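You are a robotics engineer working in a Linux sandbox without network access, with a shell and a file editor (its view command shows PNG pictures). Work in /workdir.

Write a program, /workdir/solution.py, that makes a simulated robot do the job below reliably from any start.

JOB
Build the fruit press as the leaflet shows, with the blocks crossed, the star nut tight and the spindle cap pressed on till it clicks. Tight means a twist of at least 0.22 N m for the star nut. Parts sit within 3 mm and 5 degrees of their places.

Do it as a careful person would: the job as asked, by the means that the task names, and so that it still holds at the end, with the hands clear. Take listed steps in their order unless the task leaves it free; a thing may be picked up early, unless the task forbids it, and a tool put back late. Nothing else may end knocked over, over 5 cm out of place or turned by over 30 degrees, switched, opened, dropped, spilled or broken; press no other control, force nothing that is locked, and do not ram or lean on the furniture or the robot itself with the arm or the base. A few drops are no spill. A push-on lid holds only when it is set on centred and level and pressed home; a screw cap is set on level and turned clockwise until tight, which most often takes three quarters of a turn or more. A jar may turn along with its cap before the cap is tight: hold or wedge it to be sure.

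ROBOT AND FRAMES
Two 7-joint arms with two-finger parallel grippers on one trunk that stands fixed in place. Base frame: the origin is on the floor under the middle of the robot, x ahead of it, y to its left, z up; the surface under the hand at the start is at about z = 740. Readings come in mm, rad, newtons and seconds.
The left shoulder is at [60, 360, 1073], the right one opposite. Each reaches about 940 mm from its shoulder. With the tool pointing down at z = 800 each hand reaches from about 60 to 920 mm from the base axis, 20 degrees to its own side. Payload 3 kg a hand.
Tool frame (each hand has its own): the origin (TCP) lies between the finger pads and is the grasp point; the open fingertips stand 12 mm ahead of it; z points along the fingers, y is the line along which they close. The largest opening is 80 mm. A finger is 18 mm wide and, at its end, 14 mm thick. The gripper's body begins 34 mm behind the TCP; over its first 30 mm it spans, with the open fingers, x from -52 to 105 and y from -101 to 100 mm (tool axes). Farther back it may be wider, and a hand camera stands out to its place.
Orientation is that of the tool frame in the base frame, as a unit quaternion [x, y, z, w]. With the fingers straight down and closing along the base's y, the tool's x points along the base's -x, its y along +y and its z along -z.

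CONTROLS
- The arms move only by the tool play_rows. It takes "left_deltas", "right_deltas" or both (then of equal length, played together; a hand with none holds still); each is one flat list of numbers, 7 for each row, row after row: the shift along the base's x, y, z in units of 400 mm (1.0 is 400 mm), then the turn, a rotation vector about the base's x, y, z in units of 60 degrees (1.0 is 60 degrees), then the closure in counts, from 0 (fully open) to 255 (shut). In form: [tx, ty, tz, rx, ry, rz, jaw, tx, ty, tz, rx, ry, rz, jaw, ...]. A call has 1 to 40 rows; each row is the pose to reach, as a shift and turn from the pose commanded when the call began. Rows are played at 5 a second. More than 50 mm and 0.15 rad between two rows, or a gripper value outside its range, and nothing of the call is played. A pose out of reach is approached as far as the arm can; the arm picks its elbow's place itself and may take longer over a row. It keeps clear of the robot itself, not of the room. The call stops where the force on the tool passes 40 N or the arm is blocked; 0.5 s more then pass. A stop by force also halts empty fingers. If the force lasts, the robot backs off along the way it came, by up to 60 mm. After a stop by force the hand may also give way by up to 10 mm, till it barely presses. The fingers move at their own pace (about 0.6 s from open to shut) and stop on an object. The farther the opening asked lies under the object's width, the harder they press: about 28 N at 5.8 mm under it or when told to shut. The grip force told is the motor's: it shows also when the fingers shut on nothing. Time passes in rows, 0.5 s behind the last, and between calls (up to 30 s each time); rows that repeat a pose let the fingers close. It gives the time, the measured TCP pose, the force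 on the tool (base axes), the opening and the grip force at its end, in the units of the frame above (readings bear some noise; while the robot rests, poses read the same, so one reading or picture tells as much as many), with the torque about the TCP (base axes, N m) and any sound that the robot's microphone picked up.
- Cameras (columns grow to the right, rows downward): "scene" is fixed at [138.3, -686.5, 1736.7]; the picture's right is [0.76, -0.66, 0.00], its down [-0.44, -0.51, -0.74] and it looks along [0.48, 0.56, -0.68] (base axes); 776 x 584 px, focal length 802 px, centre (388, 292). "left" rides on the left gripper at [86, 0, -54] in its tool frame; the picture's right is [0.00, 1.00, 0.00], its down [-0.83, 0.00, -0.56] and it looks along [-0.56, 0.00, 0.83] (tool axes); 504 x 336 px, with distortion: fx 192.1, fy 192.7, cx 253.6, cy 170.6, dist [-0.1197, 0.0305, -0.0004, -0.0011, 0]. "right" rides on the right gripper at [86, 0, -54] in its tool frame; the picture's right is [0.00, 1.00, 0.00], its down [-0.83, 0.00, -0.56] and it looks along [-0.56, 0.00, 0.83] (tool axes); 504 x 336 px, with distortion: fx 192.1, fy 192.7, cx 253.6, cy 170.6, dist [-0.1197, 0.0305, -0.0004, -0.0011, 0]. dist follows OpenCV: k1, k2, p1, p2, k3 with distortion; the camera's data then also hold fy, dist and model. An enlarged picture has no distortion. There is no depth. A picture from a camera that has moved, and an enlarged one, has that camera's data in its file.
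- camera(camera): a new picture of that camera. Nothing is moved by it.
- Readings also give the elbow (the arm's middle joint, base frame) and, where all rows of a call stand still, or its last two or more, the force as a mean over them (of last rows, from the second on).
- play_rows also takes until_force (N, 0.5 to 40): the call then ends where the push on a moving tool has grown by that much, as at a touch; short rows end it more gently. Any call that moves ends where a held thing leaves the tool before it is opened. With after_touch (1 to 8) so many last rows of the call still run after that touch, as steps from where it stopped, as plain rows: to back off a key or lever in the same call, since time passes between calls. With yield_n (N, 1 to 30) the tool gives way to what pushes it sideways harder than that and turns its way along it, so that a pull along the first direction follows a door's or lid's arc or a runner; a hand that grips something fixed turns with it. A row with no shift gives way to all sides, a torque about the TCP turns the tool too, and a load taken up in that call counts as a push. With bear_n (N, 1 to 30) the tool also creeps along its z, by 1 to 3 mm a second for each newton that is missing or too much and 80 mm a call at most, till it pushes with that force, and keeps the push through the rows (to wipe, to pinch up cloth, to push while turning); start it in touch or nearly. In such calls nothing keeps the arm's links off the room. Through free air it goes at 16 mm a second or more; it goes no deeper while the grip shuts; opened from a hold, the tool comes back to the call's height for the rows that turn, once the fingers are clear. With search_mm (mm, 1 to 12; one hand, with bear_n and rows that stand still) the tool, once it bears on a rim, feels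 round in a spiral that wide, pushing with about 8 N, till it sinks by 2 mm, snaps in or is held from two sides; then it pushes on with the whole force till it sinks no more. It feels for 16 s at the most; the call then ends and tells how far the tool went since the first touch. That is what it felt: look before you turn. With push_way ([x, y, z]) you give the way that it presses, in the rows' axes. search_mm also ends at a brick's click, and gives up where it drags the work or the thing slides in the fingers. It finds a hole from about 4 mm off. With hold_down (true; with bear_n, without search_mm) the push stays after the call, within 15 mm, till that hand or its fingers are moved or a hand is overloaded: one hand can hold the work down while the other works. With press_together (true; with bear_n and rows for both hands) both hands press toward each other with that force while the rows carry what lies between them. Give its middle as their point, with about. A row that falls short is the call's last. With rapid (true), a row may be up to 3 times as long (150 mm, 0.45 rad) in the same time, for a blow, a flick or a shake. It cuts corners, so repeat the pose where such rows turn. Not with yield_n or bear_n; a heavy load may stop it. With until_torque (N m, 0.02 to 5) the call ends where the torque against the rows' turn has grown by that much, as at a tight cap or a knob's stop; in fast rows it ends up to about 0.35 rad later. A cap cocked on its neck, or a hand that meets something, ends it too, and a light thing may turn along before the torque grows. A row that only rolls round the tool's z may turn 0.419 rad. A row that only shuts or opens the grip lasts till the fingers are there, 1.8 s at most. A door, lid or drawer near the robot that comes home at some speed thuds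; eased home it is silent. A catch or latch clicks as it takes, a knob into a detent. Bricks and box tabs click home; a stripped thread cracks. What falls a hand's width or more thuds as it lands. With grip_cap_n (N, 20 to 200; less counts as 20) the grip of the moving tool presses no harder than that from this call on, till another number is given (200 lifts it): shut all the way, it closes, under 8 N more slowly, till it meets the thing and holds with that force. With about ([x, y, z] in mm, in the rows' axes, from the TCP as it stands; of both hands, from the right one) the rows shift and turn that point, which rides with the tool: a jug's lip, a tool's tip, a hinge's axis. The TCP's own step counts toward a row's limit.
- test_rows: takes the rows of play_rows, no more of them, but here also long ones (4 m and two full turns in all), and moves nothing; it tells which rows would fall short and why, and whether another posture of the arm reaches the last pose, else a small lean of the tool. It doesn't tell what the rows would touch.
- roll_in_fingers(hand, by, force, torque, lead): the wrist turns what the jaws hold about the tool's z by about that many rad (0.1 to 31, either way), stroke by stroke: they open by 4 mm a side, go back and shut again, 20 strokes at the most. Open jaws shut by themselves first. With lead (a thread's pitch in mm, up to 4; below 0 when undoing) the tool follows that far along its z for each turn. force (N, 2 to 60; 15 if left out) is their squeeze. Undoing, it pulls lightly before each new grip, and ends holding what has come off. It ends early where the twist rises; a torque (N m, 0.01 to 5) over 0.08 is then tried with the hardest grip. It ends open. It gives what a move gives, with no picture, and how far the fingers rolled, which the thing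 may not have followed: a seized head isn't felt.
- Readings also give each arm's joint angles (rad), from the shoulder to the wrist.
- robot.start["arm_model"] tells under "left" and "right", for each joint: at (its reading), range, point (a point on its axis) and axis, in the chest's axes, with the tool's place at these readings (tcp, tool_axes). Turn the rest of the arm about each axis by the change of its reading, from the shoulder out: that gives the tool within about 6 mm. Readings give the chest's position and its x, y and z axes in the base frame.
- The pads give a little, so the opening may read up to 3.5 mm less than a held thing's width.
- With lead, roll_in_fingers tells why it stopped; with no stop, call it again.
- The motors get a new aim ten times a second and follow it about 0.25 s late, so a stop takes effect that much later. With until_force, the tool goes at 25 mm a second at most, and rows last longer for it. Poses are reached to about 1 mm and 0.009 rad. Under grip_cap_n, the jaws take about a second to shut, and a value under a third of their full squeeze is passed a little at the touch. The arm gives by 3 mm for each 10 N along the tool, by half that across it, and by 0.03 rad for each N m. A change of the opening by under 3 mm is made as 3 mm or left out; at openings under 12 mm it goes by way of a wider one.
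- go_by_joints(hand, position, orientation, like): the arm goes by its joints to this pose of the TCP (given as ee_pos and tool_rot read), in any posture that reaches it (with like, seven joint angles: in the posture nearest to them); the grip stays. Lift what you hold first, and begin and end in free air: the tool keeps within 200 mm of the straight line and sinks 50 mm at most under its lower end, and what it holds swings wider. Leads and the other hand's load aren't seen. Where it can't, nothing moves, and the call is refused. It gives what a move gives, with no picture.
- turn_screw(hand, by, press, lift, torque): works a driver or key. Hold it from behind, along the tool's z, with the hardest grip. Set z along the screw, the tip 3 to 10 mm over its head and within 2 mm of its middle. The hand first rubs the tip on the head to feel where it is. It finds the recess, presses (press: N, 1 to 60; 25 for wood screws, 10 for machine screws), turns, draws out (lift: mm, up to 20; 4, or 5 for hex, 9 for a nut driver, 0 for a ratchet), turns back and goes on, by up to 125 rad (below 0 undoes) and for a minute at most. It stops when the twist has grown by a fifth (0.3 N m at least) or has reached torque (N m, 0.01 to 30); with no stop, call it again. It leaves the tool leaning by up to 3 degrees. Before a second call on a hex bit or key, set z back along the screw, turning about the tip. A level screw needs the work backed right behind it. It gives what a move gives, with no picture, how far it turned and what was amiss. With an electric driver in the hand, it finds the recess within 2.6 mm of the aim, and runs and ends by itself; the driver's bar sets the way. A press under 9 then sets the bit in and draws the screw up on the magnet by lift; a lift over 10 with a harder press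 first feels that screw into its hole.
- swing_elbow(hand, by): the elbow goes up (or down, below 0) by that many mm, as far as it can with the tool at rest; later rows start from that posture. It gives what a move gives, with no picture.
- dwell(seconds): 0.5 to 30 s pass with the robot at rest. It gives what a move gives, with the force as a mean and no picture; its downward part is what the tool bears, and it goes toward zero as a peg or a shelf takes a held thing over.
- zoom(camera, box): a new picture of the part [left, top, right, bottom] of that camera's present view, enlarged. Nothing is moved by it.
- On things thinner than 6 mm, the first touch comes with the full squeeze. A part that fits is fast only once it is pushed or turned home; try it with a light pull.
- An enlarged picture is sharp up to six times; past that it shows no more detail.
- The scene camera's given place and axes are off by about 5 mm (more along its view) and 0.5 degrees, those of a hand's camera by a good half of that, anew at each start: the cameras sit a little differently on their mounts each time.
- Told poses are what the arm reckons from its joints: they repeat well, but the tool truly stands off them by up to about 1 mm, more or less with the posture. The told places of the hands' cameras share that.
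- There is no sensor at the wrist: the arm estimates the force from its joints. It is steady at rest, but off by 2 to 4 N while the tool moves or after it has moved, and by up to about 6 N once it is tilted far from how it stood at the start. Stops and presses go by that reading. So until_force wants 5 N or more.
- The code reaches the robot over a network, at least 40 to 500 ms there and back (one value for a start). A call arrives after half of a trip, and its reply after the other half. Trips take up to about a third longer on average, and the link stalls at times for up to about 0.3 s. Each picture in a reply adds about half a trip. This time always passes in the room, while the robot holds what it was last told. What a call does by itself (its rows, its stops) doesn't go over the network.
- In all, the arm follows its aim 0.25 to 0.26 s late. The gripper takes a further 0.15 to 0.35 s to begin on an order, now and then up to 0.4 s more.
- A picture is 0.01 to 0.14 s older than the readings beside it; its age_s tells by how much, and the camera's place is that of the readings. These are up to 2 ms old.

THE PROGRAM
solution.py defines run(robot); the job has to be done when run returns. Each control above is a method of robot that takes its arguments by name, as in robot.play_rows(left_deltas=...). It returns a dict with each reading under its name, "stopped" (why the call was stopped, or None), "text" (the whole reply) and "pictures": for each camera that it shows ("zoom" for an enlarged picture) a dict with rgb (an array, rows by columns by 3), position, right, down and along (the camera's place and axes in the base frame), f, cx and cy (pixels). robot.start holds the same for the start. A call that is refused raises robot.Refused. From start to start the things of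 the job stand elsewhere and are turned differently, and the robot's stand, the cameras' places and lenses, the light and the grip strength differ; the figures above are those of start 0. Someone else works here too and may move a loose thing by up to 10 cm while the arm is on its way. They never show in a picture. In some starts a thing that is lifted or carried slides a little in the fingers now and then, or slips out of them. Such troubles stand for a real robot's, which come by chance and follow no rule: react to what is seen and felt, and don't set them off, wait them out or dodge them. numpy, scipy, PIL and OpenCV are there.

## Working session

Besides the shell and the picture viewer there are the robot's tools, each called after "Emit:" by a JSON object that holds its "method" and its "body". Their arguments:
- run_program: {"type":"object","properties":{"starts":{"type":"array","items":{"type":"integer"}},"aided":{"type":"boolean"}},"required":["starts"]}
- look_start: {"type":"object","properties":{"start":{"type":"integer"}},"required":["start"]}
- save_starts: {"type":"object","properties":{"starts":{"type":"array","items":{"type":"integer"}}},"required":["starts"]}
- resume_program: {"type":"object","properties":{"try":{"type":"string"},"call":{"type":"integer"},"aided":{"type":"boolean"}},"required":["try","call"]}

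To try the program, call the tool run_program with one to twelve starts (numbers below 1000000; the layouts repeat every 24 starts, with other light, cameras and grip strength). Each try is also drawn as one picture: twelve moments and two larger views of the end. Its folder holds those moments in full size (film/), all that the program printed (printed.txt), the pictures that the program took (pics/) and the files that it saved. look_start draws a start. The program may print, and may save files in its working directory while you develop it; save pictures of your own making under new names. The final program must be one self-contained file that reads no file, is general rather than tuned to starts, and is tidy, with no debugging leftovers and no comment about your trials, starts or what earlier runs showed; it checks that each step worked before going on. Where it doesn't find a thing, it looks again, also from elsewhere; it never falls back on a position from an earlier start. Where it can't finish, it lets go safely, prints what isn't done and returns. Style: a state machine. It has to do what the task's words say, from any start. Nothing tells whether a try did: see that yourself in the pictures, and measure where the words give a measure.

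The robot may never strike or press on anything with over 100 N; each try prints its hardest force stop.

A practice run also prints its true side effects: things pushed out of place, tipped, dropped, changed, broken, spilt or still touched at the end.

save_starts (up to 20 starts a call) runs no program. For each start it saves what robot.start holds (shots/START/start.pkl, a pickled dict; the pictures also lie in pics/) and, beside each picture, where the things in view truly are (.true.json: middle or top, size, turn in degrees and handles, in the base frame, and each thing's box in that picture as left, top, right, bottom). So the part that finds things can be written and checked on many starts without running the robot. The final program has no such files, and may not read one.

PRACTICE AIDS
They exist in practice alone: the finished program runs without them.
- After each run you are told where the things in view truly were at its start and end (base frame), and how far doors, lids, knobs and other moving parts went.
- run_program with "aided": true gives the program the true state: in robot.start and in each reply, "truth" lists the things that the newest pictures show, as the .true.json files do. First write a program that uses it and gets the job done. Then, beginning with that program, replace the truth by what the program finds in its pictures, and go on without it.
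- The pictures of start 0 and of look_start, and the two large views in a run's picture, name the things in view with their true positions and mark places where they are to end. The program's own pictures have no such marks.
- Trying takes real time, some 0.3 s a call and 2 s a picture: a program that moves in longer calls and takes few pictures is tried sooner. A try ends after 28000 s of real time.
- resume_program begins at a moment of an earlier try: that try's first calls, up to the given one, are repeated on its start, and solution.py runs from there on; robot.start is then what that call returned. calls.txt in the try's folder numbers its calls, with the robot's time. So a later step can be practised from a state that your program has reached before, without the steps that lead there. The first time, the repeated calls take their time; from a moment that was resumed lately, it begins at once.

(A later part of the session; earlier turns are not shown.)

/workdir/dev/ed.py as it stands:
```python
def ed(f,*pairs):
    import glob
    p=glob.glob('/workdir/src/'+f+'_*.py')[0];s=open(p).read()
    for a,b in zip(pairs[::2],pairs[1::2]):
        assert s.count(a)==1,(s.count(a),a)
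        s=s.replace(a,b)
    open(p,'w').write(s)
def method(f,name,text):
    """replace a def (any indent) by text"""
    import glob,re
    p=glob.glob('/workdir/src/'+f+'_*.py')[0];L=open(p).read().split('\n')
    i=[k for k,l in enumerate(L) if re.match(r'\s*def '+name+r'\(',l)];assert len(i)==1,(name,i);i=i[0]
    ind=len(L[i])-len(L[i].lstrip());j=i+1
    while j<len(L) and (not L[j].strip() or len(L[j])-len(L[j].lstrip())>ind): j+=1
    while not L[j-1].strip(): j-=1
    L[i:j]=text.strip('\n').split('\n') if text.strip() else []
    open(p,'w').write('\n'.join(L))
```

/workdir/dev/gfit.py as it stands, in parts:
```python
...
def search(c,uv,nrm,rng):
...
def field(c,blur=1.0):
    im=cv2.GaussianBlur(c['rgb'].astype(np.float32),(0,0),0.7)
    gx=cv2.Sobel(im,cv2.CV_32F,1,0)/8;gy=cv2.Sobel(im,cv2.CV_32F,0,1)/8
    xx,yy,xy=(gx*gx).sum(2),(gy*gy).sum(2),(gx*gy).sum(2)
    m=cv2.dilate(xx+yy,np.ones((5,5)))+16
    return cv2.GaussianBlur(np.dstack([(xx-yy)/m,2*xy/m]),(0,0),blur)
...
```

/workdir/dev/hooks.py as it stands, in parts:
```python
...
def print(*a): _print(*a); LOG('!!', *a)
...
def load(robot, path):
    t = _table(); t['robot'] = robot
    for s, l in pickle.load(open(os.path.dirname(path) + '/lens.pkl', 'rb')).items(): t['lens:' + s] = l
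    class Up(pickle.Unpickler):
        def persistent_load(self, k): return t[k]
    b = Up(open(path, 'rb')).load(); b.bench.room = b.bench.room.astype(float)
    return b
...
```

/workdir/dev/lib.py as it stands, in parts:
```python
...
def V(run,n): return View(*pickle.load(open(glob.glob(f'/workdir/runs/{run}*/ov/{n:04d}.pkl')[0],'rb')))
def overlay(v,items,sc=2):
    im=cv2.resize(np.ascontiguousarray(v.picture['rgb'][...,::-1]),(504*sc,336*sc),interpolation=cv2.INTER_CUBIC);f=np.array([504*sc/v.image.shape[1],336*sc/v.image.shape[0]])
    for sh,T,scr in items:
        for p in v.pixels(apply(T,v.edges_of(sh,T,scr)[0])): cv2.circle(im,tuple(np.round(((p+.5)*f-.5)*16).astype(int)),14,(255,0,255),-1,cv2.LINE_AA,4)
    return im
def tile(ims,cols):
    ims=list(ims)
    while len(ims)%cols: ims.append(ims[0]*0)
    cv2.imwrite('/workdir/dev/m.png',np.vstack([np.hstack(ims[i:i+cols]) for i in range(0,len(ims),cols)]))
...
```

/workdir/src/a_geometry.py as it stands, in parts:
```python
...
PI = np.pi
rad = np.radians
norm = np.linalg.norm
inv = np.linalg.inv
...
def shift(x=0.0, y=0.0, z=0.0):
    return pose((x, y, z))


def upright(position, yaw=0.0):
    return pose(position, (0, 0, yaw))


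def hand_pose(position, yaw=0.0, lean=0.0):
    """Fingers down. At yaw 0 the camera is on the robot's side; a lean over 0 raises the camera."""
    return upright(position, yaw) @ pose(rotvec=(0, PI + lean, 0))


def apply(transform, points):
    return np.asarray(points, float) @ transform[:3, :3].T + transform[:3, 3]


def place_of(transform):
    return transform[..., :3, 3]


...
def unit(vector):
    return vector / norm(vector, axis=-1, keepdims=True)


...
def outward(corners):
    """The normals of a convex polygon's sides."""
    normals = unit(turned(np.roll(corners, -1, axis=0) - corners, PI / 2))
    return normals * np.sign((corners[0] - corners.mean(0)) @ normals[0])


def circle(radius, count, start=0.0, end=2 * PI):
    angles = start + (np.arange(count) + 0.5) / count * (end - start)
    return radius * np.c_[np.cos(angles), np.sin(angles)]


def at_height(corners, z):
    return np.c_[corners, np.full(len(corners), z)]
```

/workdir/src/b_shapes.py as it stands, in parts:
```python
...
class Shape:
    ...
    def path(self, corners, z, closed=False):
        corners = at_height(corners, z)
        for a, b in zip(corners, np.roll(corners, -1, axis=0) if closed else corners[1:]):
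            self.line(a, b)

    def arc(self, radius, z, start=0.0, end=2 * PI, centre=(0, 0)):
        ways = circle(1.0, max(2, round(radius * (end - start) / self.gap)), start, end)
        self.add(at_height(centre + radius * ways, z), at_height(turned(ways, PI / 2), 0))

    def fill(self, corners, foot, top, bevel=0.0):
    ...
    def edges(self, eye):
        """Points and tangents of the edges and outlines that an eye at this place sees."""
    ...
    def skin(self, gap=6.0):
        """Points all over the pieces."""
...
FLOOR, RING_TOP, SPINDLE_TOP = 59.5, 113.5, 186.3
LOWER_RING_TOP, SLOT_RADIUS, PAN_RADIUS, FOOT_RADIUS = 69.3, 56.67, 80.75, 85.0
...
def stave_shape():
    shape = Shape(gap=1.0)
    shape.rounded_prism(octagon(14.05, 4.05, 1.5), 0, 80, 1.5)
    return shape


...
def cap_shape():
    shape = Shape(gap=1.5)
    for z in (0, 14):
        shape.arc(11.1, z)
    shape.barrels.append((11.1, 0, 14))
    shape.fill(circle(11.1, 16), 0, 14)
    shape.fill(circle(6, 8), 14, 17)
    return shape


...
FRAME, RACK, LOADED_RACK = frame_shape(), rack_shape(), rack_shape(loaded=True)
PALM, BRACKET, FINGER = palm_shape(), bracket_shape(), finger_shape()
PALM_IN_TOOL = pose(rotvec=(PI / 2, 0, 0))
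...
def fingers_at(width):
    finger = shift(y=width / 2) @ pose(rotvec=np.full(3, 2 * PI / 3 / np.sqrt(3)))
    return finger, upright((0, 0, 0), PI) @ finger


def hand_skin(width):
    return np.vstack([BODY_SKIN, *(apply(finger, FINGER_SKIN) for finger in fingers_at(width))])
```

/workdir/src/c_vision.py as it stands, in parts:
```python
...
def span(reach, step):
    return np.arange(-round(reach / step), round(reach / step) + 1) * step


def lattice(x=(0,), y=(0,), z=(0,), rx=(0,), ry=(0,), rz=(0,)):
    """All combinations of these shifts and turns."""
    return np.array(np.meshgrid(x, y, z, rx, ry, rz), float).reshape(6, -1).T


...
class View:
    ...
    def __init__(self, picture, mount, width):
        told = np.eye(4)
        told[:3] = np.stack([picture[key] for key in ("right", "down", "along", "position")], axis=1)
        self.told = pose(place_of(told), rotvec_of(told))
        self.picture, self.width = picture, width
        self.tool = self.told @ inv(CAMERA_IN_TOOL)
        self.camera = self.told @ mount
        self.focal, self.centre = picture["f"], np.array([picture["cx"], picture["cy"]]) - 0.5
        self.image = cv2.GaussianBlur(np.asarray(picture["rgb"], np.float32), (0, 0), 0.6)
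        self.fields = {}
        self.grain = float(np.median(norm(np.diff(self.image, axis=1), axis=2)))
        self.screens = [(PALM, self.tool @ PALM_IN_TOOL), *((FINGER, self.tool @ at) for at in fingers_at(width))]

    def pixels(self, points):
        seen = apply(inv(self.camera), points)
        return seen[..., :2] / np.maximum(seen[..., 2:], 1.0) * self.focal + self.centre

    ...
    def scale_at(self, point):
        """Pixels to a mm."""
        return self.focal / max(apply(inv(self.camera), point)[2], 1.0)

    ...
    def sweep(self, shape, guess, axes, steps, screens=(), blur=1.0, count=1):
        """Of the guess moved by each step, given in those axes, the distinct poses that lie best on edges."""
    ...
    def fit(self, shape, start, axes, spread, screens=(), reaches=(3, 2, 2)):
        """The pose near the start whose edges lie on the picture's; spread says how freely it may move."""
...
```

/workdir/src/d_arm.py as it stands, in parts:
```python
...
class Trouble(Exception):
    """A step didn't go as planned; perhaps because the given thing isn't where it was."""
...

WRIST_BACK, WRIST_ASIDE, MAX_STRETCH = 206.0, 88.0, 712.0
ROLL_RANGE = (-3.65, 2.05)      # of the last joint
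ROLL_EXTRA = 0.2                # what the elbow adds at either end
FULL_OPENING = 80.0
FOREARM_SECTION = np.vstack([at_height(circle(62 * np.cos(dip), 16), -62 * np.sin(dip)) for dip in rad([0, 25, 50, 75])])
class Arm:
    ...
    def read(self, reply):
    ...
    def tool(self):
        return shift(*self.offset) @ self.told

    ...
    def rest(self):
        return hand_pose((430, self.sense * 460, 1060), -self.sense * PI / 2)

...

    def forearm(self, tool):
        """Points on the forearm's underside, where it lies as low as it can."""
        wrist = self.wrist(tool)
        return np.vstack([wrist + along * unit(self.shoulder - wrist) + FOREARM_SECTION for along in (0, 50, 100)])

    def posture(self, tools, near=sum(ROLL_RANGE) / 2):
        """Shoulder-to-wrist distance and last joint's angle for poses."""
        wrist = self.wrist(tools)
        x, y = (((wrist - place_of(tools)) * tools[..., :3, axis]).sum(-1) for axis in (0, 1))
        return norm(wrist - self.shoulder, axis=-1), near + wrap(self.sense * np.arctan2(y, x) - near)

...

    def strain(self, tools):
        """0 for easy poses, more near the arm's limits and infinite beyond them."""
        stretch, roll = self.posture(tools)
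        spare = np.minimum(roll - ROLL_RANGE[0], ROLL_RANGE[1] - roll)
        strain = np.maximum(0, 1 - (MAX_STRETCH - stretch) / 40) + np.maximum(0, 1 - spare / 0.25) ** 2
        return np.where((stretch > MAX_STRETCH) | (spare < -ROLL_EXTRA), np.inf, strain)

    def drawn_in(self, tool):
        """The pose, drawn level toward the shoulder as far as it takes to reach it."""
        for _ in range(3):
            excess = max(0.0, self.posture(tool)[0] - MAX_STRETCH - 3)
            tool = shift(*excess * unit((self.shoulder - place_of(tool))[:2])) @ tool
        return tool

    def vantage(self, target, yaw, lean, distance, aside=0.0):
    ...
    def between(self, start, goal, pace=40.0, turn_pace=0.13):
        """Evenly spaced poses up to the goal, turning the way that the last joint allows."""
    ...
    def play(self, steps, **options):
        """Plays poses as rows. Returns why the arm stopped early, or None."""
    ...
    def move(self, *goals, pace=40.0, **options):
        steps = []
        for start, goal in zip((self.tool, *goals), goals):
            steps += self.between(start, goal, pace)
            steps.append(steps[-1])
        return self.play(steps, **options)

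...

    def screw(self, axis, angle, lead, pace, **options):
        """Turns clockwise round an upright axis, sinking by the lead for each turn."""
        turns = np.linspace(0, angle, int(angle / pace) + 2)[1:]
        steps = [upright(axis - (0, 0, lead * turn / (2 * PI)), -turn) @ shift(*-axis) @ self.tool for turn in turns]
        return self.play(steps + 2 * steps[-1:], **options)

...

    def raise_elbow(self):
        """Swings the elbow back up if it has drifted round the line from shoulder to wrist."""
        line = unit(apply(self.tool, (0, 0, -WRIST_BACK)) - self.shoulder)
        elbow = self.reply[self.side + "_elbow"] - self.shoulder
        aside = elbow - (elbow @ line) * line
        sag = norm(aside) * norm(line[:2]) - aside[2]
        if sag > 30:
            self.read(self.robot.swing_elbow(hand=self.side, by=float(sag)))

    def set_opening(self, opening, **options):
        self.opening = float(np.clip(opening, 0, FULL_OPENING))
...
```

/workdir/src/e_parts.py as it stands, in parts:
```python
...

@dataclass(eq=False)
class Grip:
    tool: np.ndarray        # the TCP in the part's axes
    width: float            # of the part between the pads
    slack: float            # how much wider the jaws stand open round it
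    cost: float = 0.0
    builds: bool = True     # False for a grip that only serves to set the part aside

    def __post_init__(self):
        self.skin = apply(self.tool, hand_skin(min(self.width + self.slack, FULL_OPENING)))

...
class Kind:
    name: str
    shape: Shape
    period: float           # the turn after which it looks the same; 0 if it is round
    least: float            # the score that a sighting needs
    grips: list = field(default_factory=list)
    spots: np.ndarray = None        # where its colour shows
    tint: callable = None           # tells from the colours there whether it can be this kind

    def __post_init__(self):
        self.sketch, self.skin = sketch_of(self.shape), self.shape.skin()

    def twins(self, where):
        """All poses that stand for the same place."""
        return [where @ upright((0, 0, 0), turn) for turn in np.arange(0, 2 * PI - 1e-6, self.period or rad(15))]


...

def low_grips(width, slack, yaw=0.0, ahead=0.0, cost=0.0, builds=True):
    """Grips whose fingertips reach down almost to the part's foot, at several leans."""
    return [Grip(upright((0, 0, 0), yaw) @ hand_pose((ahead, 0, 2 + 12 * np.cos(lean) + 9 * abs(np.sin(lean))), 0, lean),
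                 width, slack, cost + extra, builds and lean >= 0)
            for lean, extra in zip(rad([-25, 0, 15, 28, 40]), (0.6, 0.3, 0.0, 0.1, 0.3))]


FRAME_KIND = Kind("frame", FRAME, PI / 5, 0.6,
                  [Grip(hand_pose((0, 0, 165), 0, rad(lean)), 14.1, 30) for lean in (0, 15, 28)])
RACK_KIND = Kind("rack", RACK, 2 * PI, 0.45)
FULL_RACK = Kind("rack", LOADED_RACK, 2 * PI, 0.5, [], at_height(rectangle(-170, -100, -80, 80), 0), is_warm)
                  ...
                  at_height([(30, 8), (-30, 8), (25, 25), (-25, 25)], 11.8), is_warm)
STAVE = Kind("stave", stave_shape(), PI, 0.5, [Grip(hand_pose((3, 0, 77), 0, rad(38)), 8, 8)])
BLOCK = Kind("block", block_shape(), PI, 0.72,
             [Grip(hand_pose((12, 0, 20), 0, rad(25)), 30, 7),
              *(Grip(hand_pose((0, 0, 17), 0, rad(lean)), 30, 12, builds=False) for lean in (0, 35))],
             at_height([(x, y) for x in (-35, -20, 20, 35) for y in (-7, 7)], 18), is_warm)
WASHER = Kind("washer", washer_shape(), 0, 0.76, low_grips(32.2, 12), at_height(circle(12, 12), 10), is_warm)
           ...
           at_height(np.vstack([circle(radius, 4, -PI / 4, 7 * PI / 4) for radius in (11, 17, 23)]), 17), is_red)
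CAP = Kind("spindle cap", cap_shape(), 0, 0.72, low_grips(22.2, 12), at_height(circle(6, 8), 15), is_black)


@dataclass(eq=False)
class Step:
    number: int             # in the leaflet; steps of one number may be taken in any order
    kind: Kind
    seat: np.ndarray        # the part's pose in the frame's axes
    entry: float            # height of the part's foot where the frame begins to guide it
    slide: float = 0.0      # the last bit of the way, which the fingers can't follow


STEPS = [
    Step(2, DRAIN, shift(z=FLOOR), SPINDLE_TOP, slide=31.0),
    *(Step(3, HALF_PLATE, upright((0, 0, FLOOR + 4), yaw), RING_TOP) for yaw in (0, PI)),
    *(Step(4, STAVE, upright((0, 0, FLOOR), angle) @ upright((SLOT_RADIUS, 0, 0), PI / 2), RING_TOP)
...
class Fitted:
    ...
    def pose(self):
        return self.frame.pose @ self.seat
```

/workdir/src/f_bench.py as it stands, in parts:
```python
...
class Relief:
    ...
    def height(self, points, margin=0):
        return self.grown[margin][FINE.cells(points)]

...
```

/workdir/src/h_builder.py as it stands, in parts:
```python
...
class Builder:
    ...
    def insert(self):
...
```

```bash
cd /workdir; sed -n 292,325p src/h_builder.py; dev/mk.sh; cat dev/x4.py | head -80; cat dev/s.sh dev/f.sh; cat dev/k2.py; cat dev/p1.py
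```

```text
        if arm.tool[2, 3] > self.over_seat(step.slide + 6)[2, 3] or not arm.spans(job.grip.width):
            raise Trouble(f"the {step.kind.name} doesn't go in")
        if step is CAP_STEP:
            return State.PRESS
        self.let_go()
        return State.VERIFY

    def verify(self):
        """Looks at the part aslant; one that isn't seated is taken up again."""
        job, bench = self.job, self.bench
        arm, kind, part = job.arm, job.thing.kind, Fitted(job.thing.kind, bench.frame, job.target)
        job.thing.pose = part.pose
        top = apply(part.pose, (0, 0, kind.skin[:, 2].max()))
        top[2] = max(top[2], apply(bench.frame.pose, (0, 0, RING_TOP))[2])
        self.travel(arm, arm.vantage(top, yaw_of(arm.tool), rad(8), 190))
        view = self.look_at(arm, bench.frame, 3, 2, [(kind.shape, part.pose)])
        if not self.sight_seat(view, part, (-4, 25), 0.16 if kind.period else 0):
            raise Trouble(f"the {kind.name} doesn't show in the press", missing=job.thing)
        job.thing.pose = part.pose
        lift, turn = apart(job.target, part.seat)
        if lift > 5 or (turn > rad(3.5) and kind is not NUT):
            print(f"the {kind.name} is {lift:.0f} mm and {np.degrees(turn):.0f} degrees off its seat")
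            self.patience -= 1
            return State.PICK if self.patience > 0 else State.LEAVE
        bench.loose.remove(job.thing)
        bench.built[job.step] = part
        return State.CHOOSE

    def tighten(self):
        """One stroke on the star nut. It is tight when the hand's twist falls far enough as the jaws let go."""
        bench, nut = self.bench, self.bench.built[NUT_STEP]
        self.strokes += 1
        if self.strokes > 24:
            return State.LEAVE

def run(robot):
    np.set_printoptions(suppress=True, precision=1)
    def truth(r):
        t = r['truth']; t = t['things'] if isinstance(t, dict) else t
        return next(x for x in t if 'frame' in x['name'])
    def tell(tag):
        r = robot.zoom(camera='scene', box=[0, 0, 776, 584]); f = truth(r)
        print(tag, 'tcp', place_of(a.tool), 'F', a.force, 'T', a.torque * 10, 'w', a.width, a.reply[a.side + '_grip_force'], f['centre'], f['yaw'], f['tilt'], f['foot_top_z'], a.reply['stopped'])
        return f
    f = truth(robot.start); c = np.array(f['centre'])
    L, R = Arm(robot, 'left'), Arm(robot, 'right')
    a, o = (R, L) if c[1] < 0 else (L, R)
    o.go(o.rest)
    for lift, more, dist in ((7, 4, 50), (6, 3, 50)):
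        f = tell('before'); c = np.array(f['centre'])
        yaw = rad(f['yaw'])
        F = upright(np.r_[c[:2] + OFF(yaw), 740], yaw)
        a.opening = 26
        g = F @ upright((0, 0, 0), rad(-72)) @ upright((56.65, 0, 0), PI / 2) @ hand_pose((2, 0, 107), 0, rad(45))
        g2 = F @ upright((0, 0, 0), rad(-108)) @ upright((56.65, 0, 0), -PI / 2) @ hand_pose((2, 0, 107), 0, rad(45))
        g = min((g, g2), key=lambda t: a.posture(t)[0]); print(a.posture(g))
        a.go(shift(z=130) @ g); a.move(shift(z=30) @ g, pace=10.0, until_force=10); a.settle(shift(z=30) @ g, 0.6); a.move(g, pace=4.0, until_force=8)
        tell('at'); a.set_opening(0)
        tell('grip')
        a.move(shift(z=lift) @ g, pace=2.0); tell('lift %d' % lift)
        for k in (1, 2, 3):
            a.move(shift(-dist / 3 * k, 0, lift + more * k / 3) @ g, pace=4.0); tell(' pull')
        a.move(shift(-dist + 1, 0, 2) @ g, pace=2.0, until_force=20); tell('down')
        a.set_opening(26); a.move(shift(z=100) @ a.tool, pace=15.0)
    tell('end')
def OFF(yaw): return 6.0 * np.array([-np.sin(yaw), np.cos(yaw)])
#!/bin/bash
# short account of runs
cd /workdir
for d in runs/$1*; do echo "--- $d $(tail -1 $d/printed.txt | cut -c1-100) $(grep -o 'cpu[0-9]*' $d/log.txt | tail -1)"; awk '/^== /{s=$2" "$3} /^!!|EXTRA/{print s, $0}' $d/log.txt | cut -c1-230 | head -${2:-12}; done
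f () 
{ 
    grep -v -E "fit #|EXTRA|SEAT" runs/023_start$1/log.txt | awk -v a=$2 -v b=$3 '{if(match($0,/#[0-9]+/)){n=substr($0,RSTART+1,RLENGTH-1)+0} if(n>=a&&n<=b)print}' | sed 's/ T\[[^]]*\]//' | cut -c1-${4:-170}
}
g () 
{ 
    awk -v a=$2 -v b=$3 '{if(match($0,/#[0-9]+/)){n=substr($0,RSTART+1,RLENGTH-1)+0} if(n>=a&&n<=b)print}' runs/023_start$1/log.txt | sed 's/ E\[[^]]*\]//; s/the force on the tool changed by as muc/touch/' | cut -c1-${4:-150}
}
h () 
{ 
    g $1 $2 $3 | grep -v -E "fit #[0-9]+ frame|== (CHOOSE|RECOVER)" | sed 's/ T\[[^]]*\]//; s/{.until_force.: \([0-9]*\)}/U\1/' | cut -c1-${4:-135}
}
exec(open('/workdir/dev/k1.py').read().split("if __name__")[0])
b=B('023_start24/',60,'insert');arms=b.arms
def fkT(side,q):
    m=S['arm_model'][side];T=np.eye(4)
    for at,p,a,x in zip(m['at'],m['point'],m['axis'],q): T=T@shift(*p)@pose(rotvec=np.array(a)*(x-at))@shift(*-np.array(p))
    T0=np.eye(4);T0[:3,:3]=np.array(m['tool_axes']).T;T0[:3,3]=m['tcp']
    return shift(0,0,1073)@T@T0
def ik(side,T,q0,w5=.3):
    def f(q):
        X=fkT(side,q);return np.r_[(place_of(X)-place_of(T))/30,10*rotvec_of(X@inv(T)),w5*q[4],.1*q[2]]
    r=least_squares(f,q0);return r.x,abs(r.fun[:6]).max()
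def bend(a,T):
    w=a.wrist(T);d=norm(w-a.shoulder);line=unit(w-a.shoulder)
    at=np.arccos((392.8**2+d*d-326.6**2)/(2*392.8*d))
    return np.arccos(T[:3,2]@line)-at
if __name__=='__main__':
  R=pickle.load(open('/workdir/dev/post.pkl','rb'))
  e=np.array([(r[5][5],bend(arms[r[3]],r[4]),r[5][4]) for r in R]);print('q6 range',e[:,0].min(),e[:,0].max(),'q6-bend',np.percentile(e[:,0]-e[:,1],[0,5,50,95,100]))
  a=arms['left']
  for pos in ((630,90,935),(640,300,757)):
    for lean in (40,50,62):
      out=[]
      for d in (0,20,40,60,90):
        T=hand_pose(pos,a.bearing(pos)+PI+rad(d),rad(lean))
        q=np.array([-.3,.3,0,2,0,.5,a.posture(T)[1]]);q,err=ik('left',T,q)
        out.append('d%d q5 %.1f q6 %.2f(%.2f) q7 %.1f(%.1f) Ez%.0f'%(d,q[4],q[5],bend(a,T),q[6],a.posture(T)[1],fk('left',q)[0][3][2]))
      print(pos,lean,' | '.join(out))
exec(open('/workdir/dev/lib.py').read())
import copy
def sim(b,name):
    arms=list(b.arms.values());b=b.bench;pl=Planner(b,arms);t=time.time()
    goal=pl.frame_place();print('START',name,P(b.frame.pose),P(goal),'%.1fs'%(time.time()-t),[(k.name,b.lacking(k)) for k in (DRAIN,HALF_PLATE,BLOCK,WASHER,NUT,CAP) if b.lacking(k)]);out=[]
    for _ in range(30):
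        if len(b.built)==len(STEPS): break
        t=time.time()
        try: j=pl.arranging_job(goal) or pl.next_job()
        except Trouble as e: out.append('!!'+str(e));break
        g=j.thing.kind.grips.index(j.grip)
        out.append('%s%s%d:%.1f'%(j.thing.kind.name[:2] if j.thing.kind is not STAVE else '',j.arm.side[0].upper(),g,j.cost)+('' if j.step else '->'+P(j.target))+('[%.0fs]'%(time.time()-t) if time.time()-t>2 else ''))
        if j.step: b.loose.remove(j.thing);b.built[j.step]=Fitted(j.thing.kind,b.frame,shift(z=-11*(j.step is NUT_STEP))@j.target)
        else: j.thing.pose=j.target
    print('  ',' '.join(out))
for r in sys.argv[1:]:
    for d in sorted(glob.glob('/workdir/runs/'+r+'*')):
        f=sorted(glob.glob(d+'/st/*_choose.pkl'))[0];n=os.path.basename(d)
        sim(B(n+'/',int(os.path.basename(f)[:4]),'choose'),n)
```

```bash
cd /workdir; export OMP_NUM_THREADS=1 OPENBLAS_NUM_THREADS=1; ls shots | tr '\n' ' '; python - <<'E'
import json,glob
for s in sorted(map(int,[d.split('/')[1] for d in glob.glob('shots/*')])):
    out={}
    for f in glob.glob(f'shots/{s}/pics/*.true.json'):
        t=json.load(open(f)); t=t['things'] if isinstance(t,dict) else t
        for x in t:
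            if abs(x.get('tilt',0) or 0)>2: out[x['name']]=(x['tilt'],x['centre'])
    if out: print(s,out)
E
. dev/f.sh; grep -n '!!' runs/023_start34/log.txt | head -8; grep -i -E 'stave|drop' runs/023_start34/printed.txt | head -8 | cut -c1-300; ls runs/023_start34
```

```text
0 1 10 11 2 3 4 5 6 7 8 9 353:!! insert: the left arm stopped on its way: stopped in row 6 (left hand): the held thing left the tool; the commanded pose is now the measured one
369:!! pick: the stave is not where it was
700:!! no stave is in sight
720:!! no stave is in sight
740:!! no stave is in sight
761:!! no stave is in sight
788:!! Not done: a stave is not in place; a block is not in place; a block is not in place; a washer is not in place; a star nut is not in place; a spindle cap is not in place; the star nut is not tight; the cap has not clicked
pick: the stave is not where it was
no stave is in sight
no stave is in sight
no stave is in sight
no stave is in sight
Not done: a stave is not in place; a block is not in place; a block is not in place; a washer is not in place; a star nut is not in place; a spindle cap is not in place; the star nut is not tight; the cap has not clicked
calls.txt
film
film.png
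log.txt
ov
pics
printed.txt
solution.py
st
```

```bash
cd /workdir; . dev/f.sh; h 34 195 225 | head -5; sed -n 335,372p runs/023_start34/log.txt | grep -v "frame" | sed 's/ T\[[^]]*\]//' | cut -c1-200; python - <<'E'
import json,glob
t=json.load(open(glob.glob('shots/3/pics/*scene*.true.json')[0])); t=t['things'] if isinstance(t,dict) else t
for x in t:
    if 'cap' in x['name'] or 'nut' in x['name']: print(x)
E
```

```text
  #196 t493 r rows 8  -> [593.8, -358.2, 1046.7] F[1.0, 0.6, -2.3] w79.9 g0  
  #198 t497 r rows 14  -> [430.3, -461.0, 1060.5] F[-1.2, 1.0, -1.2] w79.9 g0  
  #199 t501 l rows 14  -> [724.6, 424.5, 1047.4] F[-0.1, -1.7, -1.8] w79.5 g0  
  #201 t504 l rows 8  -> [724.9, 154.1, 1046.9] F[0.4, -2.3, -2.3] w79.5 g0  
  #203 t507 l rows 10  -> [504.0, 423.9, 1047.4] F[-0.2, -3.3, -2.6] w79.5 g0  
    fit #168 stave 0.77/83 (600.5 30.9 800.4|0.2 0.1 62.6)
   SEAT stave True (-17.5 -53.9 59.5|-0.0 -0.0 161.8) (-0.0 0.0 -0.0|0.0 -0.0 -0.2)
== CHOOSE #168 t441 cpu125
== PICK #168 t441 cpu125 stave left grip 0 (797.1 192.6 750.0|-0.0 -0.0 0.3) -> (45.8 33.3 59.5|-0.0 0.0 126.0) cost 0.8
  #169 t446 l rows 11  -> [793.9, 192.4, 922.5] F[0.6, -1.3, -1.5] w16.5 g0 E[ 305  302 1281]  
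  #170 t447 l rows 2  -> [793.6, 193.8, 887.2] F[-0.1, -2.1, -1.3] w16.5 g0 E[ 318  294 1262]  
    fit #171 stave 0.96/106 (789.0 192.5 750.0|-0.0 -0.0 0.4)
    fit #171 stave 0.96/106 (789.0 192.5 750.0|-0.0 -0.0 0.4)
    fit #171 stave 0.96/106 (789.0 192.5 750.0|-0.0 -0.0 0.4)
    fit #171 stave 0.79/106 (789.0 192.5 750.0|-0.0 -0.0 -0.5)
  #172 t449 l rows 3  -> [786.4, 192.9, 850.7] F[0.5, -2.9, -1.3] w16.5 g0 E[ 326  278 1243]  
    fit #173 stave 0.69/104 (789.8 192.4 750.0|-0.0 -0.0 0.3)
  #174 t452 l rows 7 {'until_force': 8} -> [787.3, 192.4, 827.0] F[-0.5, -2.8, 0.2] w16.5 g0 E[ 333  267 1226]  
    fit #175 stave 0.75/103 (789.6 192.0 750.0|-0.0 -0.0 0.3)
  #176 t455 l rows 3  -> [787.3, 192.5, 827.1] F[-0.3, -2.8, 0.3] w7.6 g35 E[ 333  267 1226]  
  #177 t457 l rows 5  -> [787.1, 192.6, 853.2] F[-0.7, -2.2, -2.8] w7.6 g35 E[ 324  272 1244]  
== INSERT #177 t457 cpu126
  #178 t459 l rows 12  -> [769.2, 155.2, 947.5] F[0.0, -2.6, -1.6] w0.0 g24 E[ 279  277 1300] row 6 (left hand): the held thing left the tool; the comman 
!! insert: the left arm stopped on its way: stopped in row 6 (left hand): the held thing left the tool; the commanded pose is now the measured one
== RECOVER #178 t459 cpu126
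  #179 t461 l rows 3  -> [769.5, 155.8, 947.6] F[0.1, -2.1, -1.8] w15.8 g0 E[ 279  277 1300]  
  #180 t463 l rows 6  -> [769.2, 155.5, 1009.4] F[-0.4, -2.6, -2.6] w15.8 g0 E[ 258  294 1324]  
== CHOOSE #180 t463 cpu126
== PICK #180 t463 cpu126 stave left grip 0 (789.6 192.0 750.0|-0.0 -0.0 0.3) -> (45.8 33.3 59.5|-0.0 0.0 126.0) cost 0.8
  #181 t465 l rows 5  -> [787.0, 192.7, 887.0] F[-0.2, -1.9, -1.5] w15.8 g0 E[ 315  292 1266]  
    fit #182 stave 0.54/109 (790.1 191.7 750.0|-0.0 -0.0 3.1)
    fit #182 stave 0.54/109 (790.1 191.7 750.0|-0.0 -0.0 3.1)
    fit #182 stave 0.45/110 (786.8 191.4 750.0|-0.0 -0.0 4.1)
    fit #182 stave 0.29/97 (789.1 184.6 750.0|-0.0 -0.0 0.4)
  #183 t467 l rows 3  -> [788.0, 192.2, 850.7] F[0.0, -1.7, -1.6] w15.8 g0 E[ 324  269 1242]  
    fit #184 stave 0.42/103 (789.9 192.5 750.0|-0.0 -0.0 -1.4)
  #185 t469 l rows 2  -> [786.9, 192.6, 850.4] F[0.5, -3.2, -0.6] w15.8 g0 E[ 328  284 1243]  
  #186 t471 l rows 7 {'until_force': 8} -> [787.3, 193.0, 827.3] F[-0.6, -1.7, -1.0] w15.8 g0 E[ 335  276 1227]  
    fit #187 stave 0.23/102 (790.4 192.8 750.0|-0.0 -0.0 -4.0)
!! pick: the stave is not where it was
== RECOVER #187 t471 cpu127
  #188 t476 l rows 14  -> [787.5, 193.1, 1010.7] F[-0.4, -3.0, -2.1] w15.8 g0 E[ 271  328 1320]  
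== SURVEY #188 t476 cpu127
```

```bash
cd /workdir; export OMP_NUM_THREADS=1 OPENBLAS_NUM_THREADS=1; python - <<'E'
exec(open('dev/lib.py').read())
ims=[]
for n in (190,192,200,202):
    try: v=V('023_start34',n)
    except Exception as e: print(n,'none');continue
    im=overlay(v,[],2);p=v.pixels(np.array([861,192,780.]))*2
    cv2.circle(im,tuple(p.astype(int)),70,(255,0,255),1); x,y=np.clip(p.astype(int),(170,150),(1008-170,672-150)); ims.append(im[y-150:y+150,x-170:x+170])
tile(ims,4)
E
```

```text
(no output)
```

View /workdir/dev/m.png

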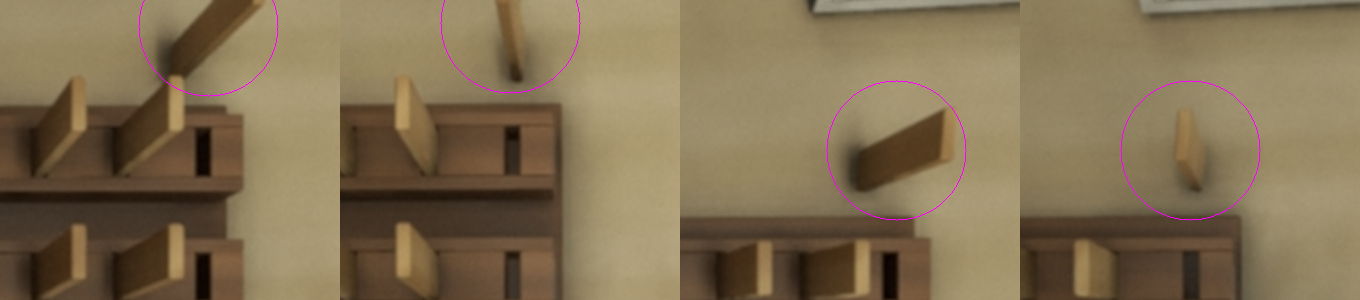

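```bash
cd /workdir; export OMP_NUM_THREADS=1 OPENBLAS_NUM_THREADS=1; cat > dev/c1.py <<'E'
exec(open('/workdir/dev/lib.py').read())
import re
def cap_looks(pattern='0[12]*'):
    out=[]
    for d in sorted(glob.glob('/workdir/runs/'+pattern)):
        if not os.path.exists(d+'/log.txt'): continue
        txt=open(d+'/log.txt').read()
        m=re.search(r'== PICK #(\d+) [^\n]*spindle cap[^\n]*\n(.*?)(?=\n== )',txt,re.S)
        if not m: continue
        fits={}
        for f in re.finditer(r'fit #(\d+) spindle ([\d.]+)/\d+ \(([-\d. ]+)\|',m.group(2)):
            n,s=int(f.group(1)),float(f.group(2))
            if s>fits.get(n,(0,))[0]: fits[n]=(s,np.array(f.group(3).split(),float))
        if fits and glob.glob(d+'/ov/%04d.pkl'%min(fits)): out.append((os.path.basename(d),fits))
    return out
if __name__=='__main__':
    ims=[]
    for r,fits in cap_looks('02[0-3]*'):
        n=min(fits);v=V(r+'/',n);print(r,n,fits[n]);p=v.pixels(fits[n][1]+(0,0,9));s=v.scale_at(fits[n][1])*22
        im=cv2.getRectSubPix(np.ascontiguousarray(v.picture['rgb'][...,::-1]),(int(2*s),int(2*s)),tuple(map(float,p)));ims.append(cv2.resize((255*(im/255.)**.6).astype(np.uint8),(200,200)))
    tile(ims,6)
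E
python dev/c1.py
```

```text
Traceback (most recent call last):
  File "/workdir/dev/c1.py", line 19, in <module>
    n=min(fits);v=V(r+'/',n);print(r,n,fits[n]);p=v.pixels(fits[n][1]+(0,0,9));s=v.scale_at(fits[n][1])*22
                  ~^^^^^^^^^
  File "<string>", line 5, in V
IndexError: list index out of range
```

View /workdir/dev/m.png

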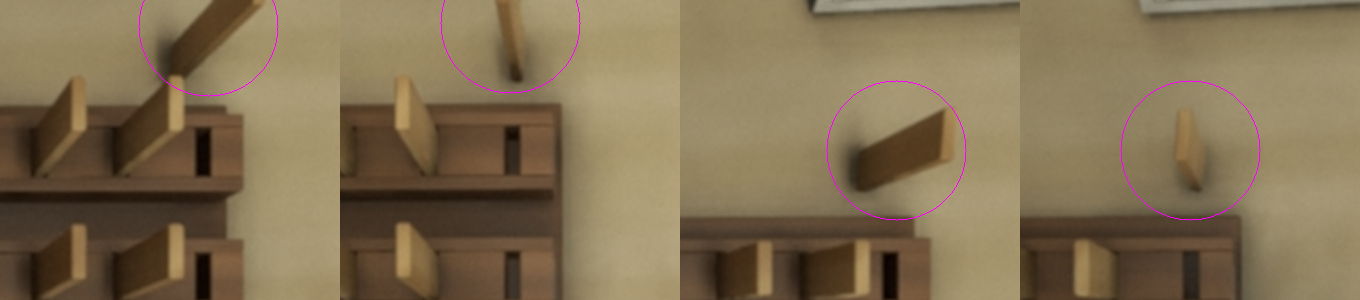

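```bash
cd /workdir; export OMP_NUM_THREADS=1 OPENBLAS_NUM_THREADS=1; sed -i "s#v=V(r+'/',n)#v=V(r,n)#" dev/c1.py; python dev/c1.py; grep -n "spindle cap" runs/023_start27/log.txt | head -5 | cut -c1-200
```

```text
022_start5 519 (0.9, array([623.1, 414.6, 740.7]))
023_start24 540 (0.93, array([687.8, 428.4, 749.8]))
023_start26 555 (0.96, array([670.9, 163. , 750.6]))
023_start27 531 (0.82, array([546.4, 230.1, 744.1]))
023_start28 512 (0.91, array([832. , 237.9, 740.1]))
023_start30 28 (0.94, array([584.3, 285. , 740.8]))
023_start31 532 (0.93, array([589.6, 433.6, 749.7]))
023_start32 591 (0.91, array([916.1, 383.5, 741.1]))
023_start33 27 (0.83, array([676.9,  82.6, 741.7]))
023_start35 570 (0.98, array([665.2, 410.1, 751.2]))
9:   found [('frame', [734, -54, 742]), ('rack', [781, 242, 750]), ('drain plate', [811, -258, 742]), ('half plate', [810, -388, 742]), ('half plate', [730, -383, 742]), ('block', [646, -250, 742]), (
1117:== PICK #528 t1058 cpu167 spindle cap right grip 2 (544.4 235.1 742.0|-0.0 0.0 0.0) -> (-0.0 0.0 178.0|0.0 -0.0 60.0) cost 0.3
1158:!! insert: the spindle cap doesn't go in
1179:!! insert: the spindle cap doesn't go in
1202:!! insert: the spindle cap doesn't go in
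```

View /workdir/dev/m.png

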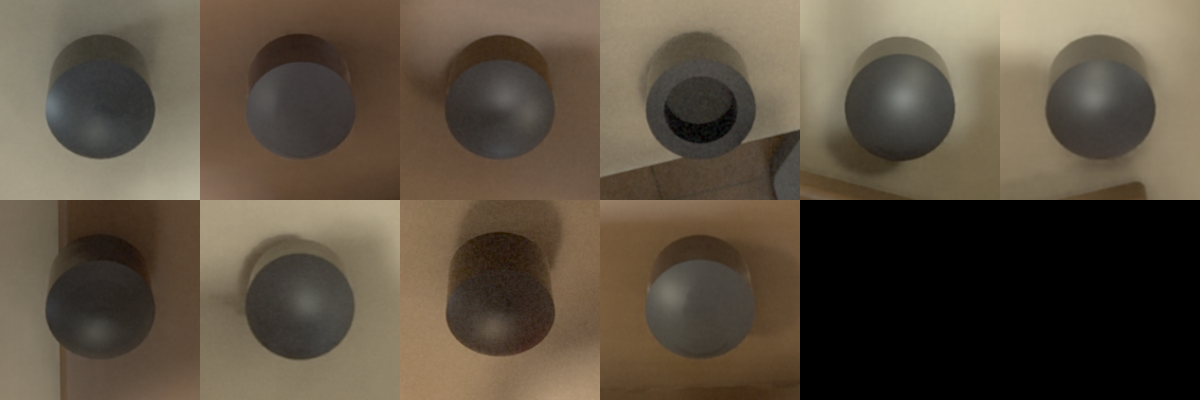

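```bash
cd /workdir; export OMP_NUM_THREADS=1 OPENBLAS_NUM_THREADS=1; cat > /tmp/e1.py <<'E'
import sys; sys.path.insert(0,'/workdir/dev')
from ed import *
# ---- arm
ed('d','''WRIST_BACK, WRIST_ASIDE, MAX_STRETCH = 206.0, 88.0, 712.0
''','''WRIST_BACK, WRIST_ASIDE, MAX_STRETCH = 206.0, 88.0, 712.0
UPPER_ARM, FOREARM = 326.6, 392.8
LEAST_BEND = -0.33              # between the forearm and the tool
''')
method('d','forearm','''
    def forearm(self, tool):
        """Points on the forearm's underside, where it lies as low as it can. It bulges toward the other arm."""
        wrist = self.wrist(tool)
        inward = self.sense * unit(np.cross(tool[:3, 2], place_of(tool) - self.shoulder))
        return np.vstack([wrist + along * unit(self.shoulder - wrist) + aside * inward + FOREARM_SECTION
                          for along in (0, 50, 100, 150) for aside in (0, 75)])
''')
method('d','strain','''
    def strain(self, tools):
        """0 for easy poses, more near the arm's limits and infinite beyond them."""
        stretch, roll = self.posture(tools)
        axis, line = tools[..., :3, 2], unit(self.wrist(tools) - self.shoulder)
        fold = np.clip((FOREARM ** 2 + stretch ** 2 - UPPER_ARM ** 2) / (2 * FOREARM * stretch), -1, 1)
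        bend = np.arccos((axis * line).sum(-1)) - np.arccos(fold)
        swing = abs(unit(np.cross(axis, line))[..., 2])
        spare = np.minimum(roll - ROLL_RANGE[0], ROLL_RANGE[1] - roll)
        strain = (np.maximum(0, 1 - (MAX_STRETCH - stretch) / 40) + np.maximum(0, 1 - spare / 0.25) ** 2
                  + np.maximum(0, 1 - (bend - LEAST_BEND) / 0.18) + 8 * np.maximum(0, swing - 0.65) + abs(tools[..., 2, 1]))
        askew = (axis[..., 2] > -0.4) | (abs(tools[..., 2, 1]) > 0.45) | (swing > 0.85)
        return np.where((stretch > MAX_STRETCH) | (spare < -ROLL_EXTRA) | (bend < LEAST_BEND) | askew, np.inf, strain)
''')
method('d','raise_elbow','''
    def raise_elbow(self):
        """Swings the elbow back up if it has drifted round the line from shoulder to wrist, above all outward."""
        line = unit(apply(self.tool, (0, 0, -WRIST_BACK)) - self.shoulder)
        elbow = self.reply[self.side + "_elbow"] - self.shoulder
        aside = elbow - (elbow @ line) * line
        sag = norm(aside) * norm(line[:2]) - aside[2]
        if sag > 30 or (self.sense * np.cross(line, aside)[2] > 50 and self.sense * elbow[1] > 20):
            self.read(self.robot.swing_elbow(hand=self.side, by=float(1.3 * sag + 5)))
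''')
ed('d','self.sense * 460','self.sense * 420','''    def screw(self''','''    def cruise(self, goal):
        """A long move through free air, in stages, with the elbow kept up."""
        steps = self.between(self.tool, goal)
        for stage in np.array_split(steps, -(-len(steps) // 8)):
            self.require(self.play([*stage, stage[-1]]))
            self.raise_elbow()

    def screw(self''')
method('d','go','''
    def require(self, stopped):
        if stopped:
            raise Trouble(f"the {self.side} arm stopped on its way: {stopped}")

    def go(self, *goals, **options):
        """A move through free air, which nothing may stop."""
        self.require(self.move(*goals, **options))
''')
# ---- shapes
ed('b','''    shape.barrels.append((11.1, 0, 14))
    shape.fill(circle(11.1, 16), 0, 14)
    shape.fill(circle(6, 8), 14, 17)''','''    shape.arc(7.5, 0)
    shape.barrels.append((11.1, 0, 14))
    shape.fill(circle(11.1, 16), 0, 14)
    shape.fill(circle(6, 8), 14, 17)''')
ed('b','''def hand_skin(width):''','''def hand_screens(tool, width):
    return [(PALM, tool @ PALM_IN_TOOL), *((FINGER, tool @ finger) for finger in fingers_at(width))]


def hand_skin(width):''')
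# ---- vision
ed('c','''[(PALM, self.tool @ PALM_IN_TOOL), *((FINGER, self.tool @ at) for at in fingers_at(width))]''','hand_screens(self.tool, width)')
method('c','locate','''
    def search(self, shape, guess, axes, steps, spread, screens=(), count=3):
        """The best of the fits that begin at the guess itself and at the likeliest steps from it."""
        starts = [guess, *self.sweep(shape, guess, axes, steps, screens, 1.5, count)]
        return max((self.fit(shape, start, axes, spread, screens) for start in starts), key=lambda found: found.evidence)

    def locate(self, shape, guess, reach, rise=0.0, twist=0.0, screens=(), count=1):
        """Finds a thing that lies as guessed, within reach of the guess sideways, in height and in yaw."""
        middle = apply(guess, shape.points.mean(0))
        pixel, axes = 1 / self.scale_at(middle), shift(*middle)
        spread = (3, 3, max(rise, 1e-3), 1e-5, 1e-5, max(twist, 1e-5))
        if reach <= 1.5 * pixel:
            return self.fit(shape, guess, axes, spread, screens)
        step, size = max(reach / 10, pixel), norm((apply(guess, shape.points) - middle)[:, :2], axis=1).max()
        steps = lattice(span(reach, step), span(reach, step), span(rise, 2.5 * step), rz=span(twist, 1.5 * step / size))
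        nearer = (2.5 * step if step > 1.5 * pixel else 0.0, min(rise, 6 * step), min(twist, 3 * step / size))
        found = [self.locate(shape, where, *nearer, screens)
                 for where in self.sweep(shape, guess, axes, steps, screens, max(1.0, 0.5 * step / pixel), count)]
        return max([*found, self.fit(shape, guess, axes, spread, screens)], key=lambda sighting: sighting.score)

    def locate_aslant(self, shape, guess, twist, screens=()):
        """Finds a thing near the guess that may be tipped, as on an edge."""
        tips = lattice(span(6, 1.5), span(6, 1.5), rx=span(0.42, 0.07), ry=span(0.42, 0.07), rz=span(twist, 0.1))
        axes = shift(*apply(guess, shape.points.mean(0)))
        rough = self.search(shape, guess, axes, tips, (3, 3, 1.5, 0.1, 0.1, 0.1), screens, 5)
        return self.fit(shape, rough.pose, axes, (3, 3, 1.5, 0.1, 0.1, 0.1), screens)
''')
method('c','sketch_of','''
def sketch_of(shape, where):
    """The level edges that show from above, by height."""
    points, tangents = shape.edges(apply(inv(where), (0, 0, 1e4)))
    points, tangents = apply(where, points), tangents @ where[:3, :3].T
    heights = points[:, 2].round(1)
    shown = (heights > 3.5) & (abs(tangents[:, 2]) < 0.1)
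    return {z: (points[shown & level, :2], tangents[shown & level, :2])
            for z in np.unique(heights[shown]) for level in [heights == z]}
''')
# ---- parts
ed('e','''@dataclass(eq=False)
class Kind:''','''@dataclass(eq=False)
class Lie:
    """A way to rest on a level surface."""
    pose: np.ndarray        # of the part, from the spot of the surface under its middle
    period: float           # the turn after which it looks the same; 0 if it is round
    slant: float = 0.0      # how far it is tipped while it is laid down


@dataclass(eq=False)
class Kind:''','''    tint: callable = None           # tells from the colours there whether it can be this kind

    def __post_init__(self):
        self.sketch, self.skin = sketch_of(self.shape), self.shape.skin()
''','''    tint: callable = None           # tells from the colours there whether it can be this kind
    toppled: list = field(default_factory=list)     # its lies besides the upright one

    def __post_init__(self):
        self.skin, self.lies = self.shape.skin(), [Lie(np.eye(4), self.period), *self.toppled]
''','''    period: float           # the turn after which it looks the same; 0 if it is round
    least''','''    period: float           # as in its upright lie
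    least''')
method('e','low_grips','''
def low_tool(x, yaw, lean, gap=2.0):
    """The hand's pose whose fingertips reach down to that gap over the surface."""
    return hand_pose((x, 0, gap + 12 * np.cos(lean) + 9 * abs(np.sin(lean))), yaw, lean)


def low_grips(width, slack, yaw=0.0, ahead=0.0, cost=0.0, builds=True):
    return [Grip(upright((0, 0, 0), yaw) @ low_tool(ahead, 0, lean), width, slack, cost + extra, builds and lean >= 0)
            for lean, extra in zip(rad([-25, 0, 15, 28, 40]), (0.6, 0.3, 0.0, 0.1, 0.3))]


def raising_grips(lie, width, gap):
    """Grips near either end of a lying stave, by which it can be stood up."""
    return [Grip(inv(lie.pose) @ low_tool(-28, yaw, rad(lean), gap), width, 12, 2.0, builds=False)
            for yaw, lean in ((0, -28), (PI, 45))]
''')
ed('e','''FRAME_KIND = Kind("frame", FRAME, PI / 5, 0.6,
                  [Grip(hand_pose((0, 0, 165), 0, rad(lean)), 14.1, 30) for lean in (0, 15, 28)])
''','''STAVE_FLAT = Lie(pose((40, 0, 4.05), (0, -PI / 2, 0)) @ upright((0, 0, 0), PI / 2), PI)
STAVE_ON_EDGE = Lie(pose((40, 0, 14.05), (0, -PI / 2, 0)), PI)
STAVE_REVERSED = pose((0, 0, 80), (PI, 0, 0))
CAP_UPTURNED = Lie(pose((0, 0, 18.5), (0, PI, 0)), 0)
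CAP_ON_SIDE = Lie(pose((9.25, 0, 11.1), (0, -PI / 2, 0)), 2 * PI, slant=rad(-10))

FRAME_KIND = Kind("frame", FRAME, PI / 5, 0.6,
                  [Grip(upright((SLOT_RADIUS, 0, 0), yaw) @ hand_pose((2, 0, 107), 0, rad(45)), 13.6, 12) for yaw in (PI / 2, -PI / 2)])
''','''STAVE = Kind("stave", stave_shape(), PI, 0.5, [Grip(hand_pose((3, 0, 77), 0, rad(38)), 8, 8)])
''','''STAVE = Kind("stave", stave_shape(), PI, 0.5,
             [Grip(hand_pose((3, 0, 77), 0, rad(38)), 8, 8), Grip(hand_pose((0, 4, 74), PI / 2, rad(38)), 28.1, 10, 2.0, False),
              *raising_grips(STAVE_FLAT, 28.1, 1.5), *raising_grips(STAVE_ON_EDGE, 8, 7.0)],
             np.array([(x, 0, z) for x in (-7, 7) for z in (40, 55, 70)], float), is_warm, [STAVE_FLAT, STAVE_ON_EDGE])
''','''CAP = Kind("spindle cap", cap_shape(), 0, 0.72, low_grips(22.2, 12), at_height(circle(6, 8), 15), is_black)
''','''CAP = Kind("spindle cap", cap_shape(), 0, 0.72,
           low_grips(22.2, 12) + [Grip(hand_pose((0, 0, z), 0, rad(lean)) @ shift(z=-7.5), 22.2, 12, 2.0, builds)
                                  for z, lean, builds in ((9.5, 60, True), (8.0, 150, False))],
           at_height(circle(4, 8), 12), is_black, [CAP_UPTURNED, CAP_ON_SIDE])
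''','''    slide: float = 0.0      # the last bit of the way, which the fingers can't follow
''','''    slide: float = 0.0      # the last bit of the way, which the fingers can't follow
    bow: tuple = ()         # lifts on the way down and how far along its y the part swerves there
''','''upright((0, 0, FLOOR + 4), yaw), RING_TOP) for yaw in (0, PI)),''','''upright((0, 0, FLOOR + 4), yaw), RING_TOP, bow=((26, 0), (20, 2), (11, 2), (7, 0.3)))
      for yaw in (0, PI)),''')
E
python /tmp/e1.py; grep -n "rad(\[-25" src/e_parts.py
```

```text
73:            for lean, extra in zip(rad([-25, 0, 15, 28, 40]), (0.6, 0.3, 0.0, 0.1, 0.3))]
```

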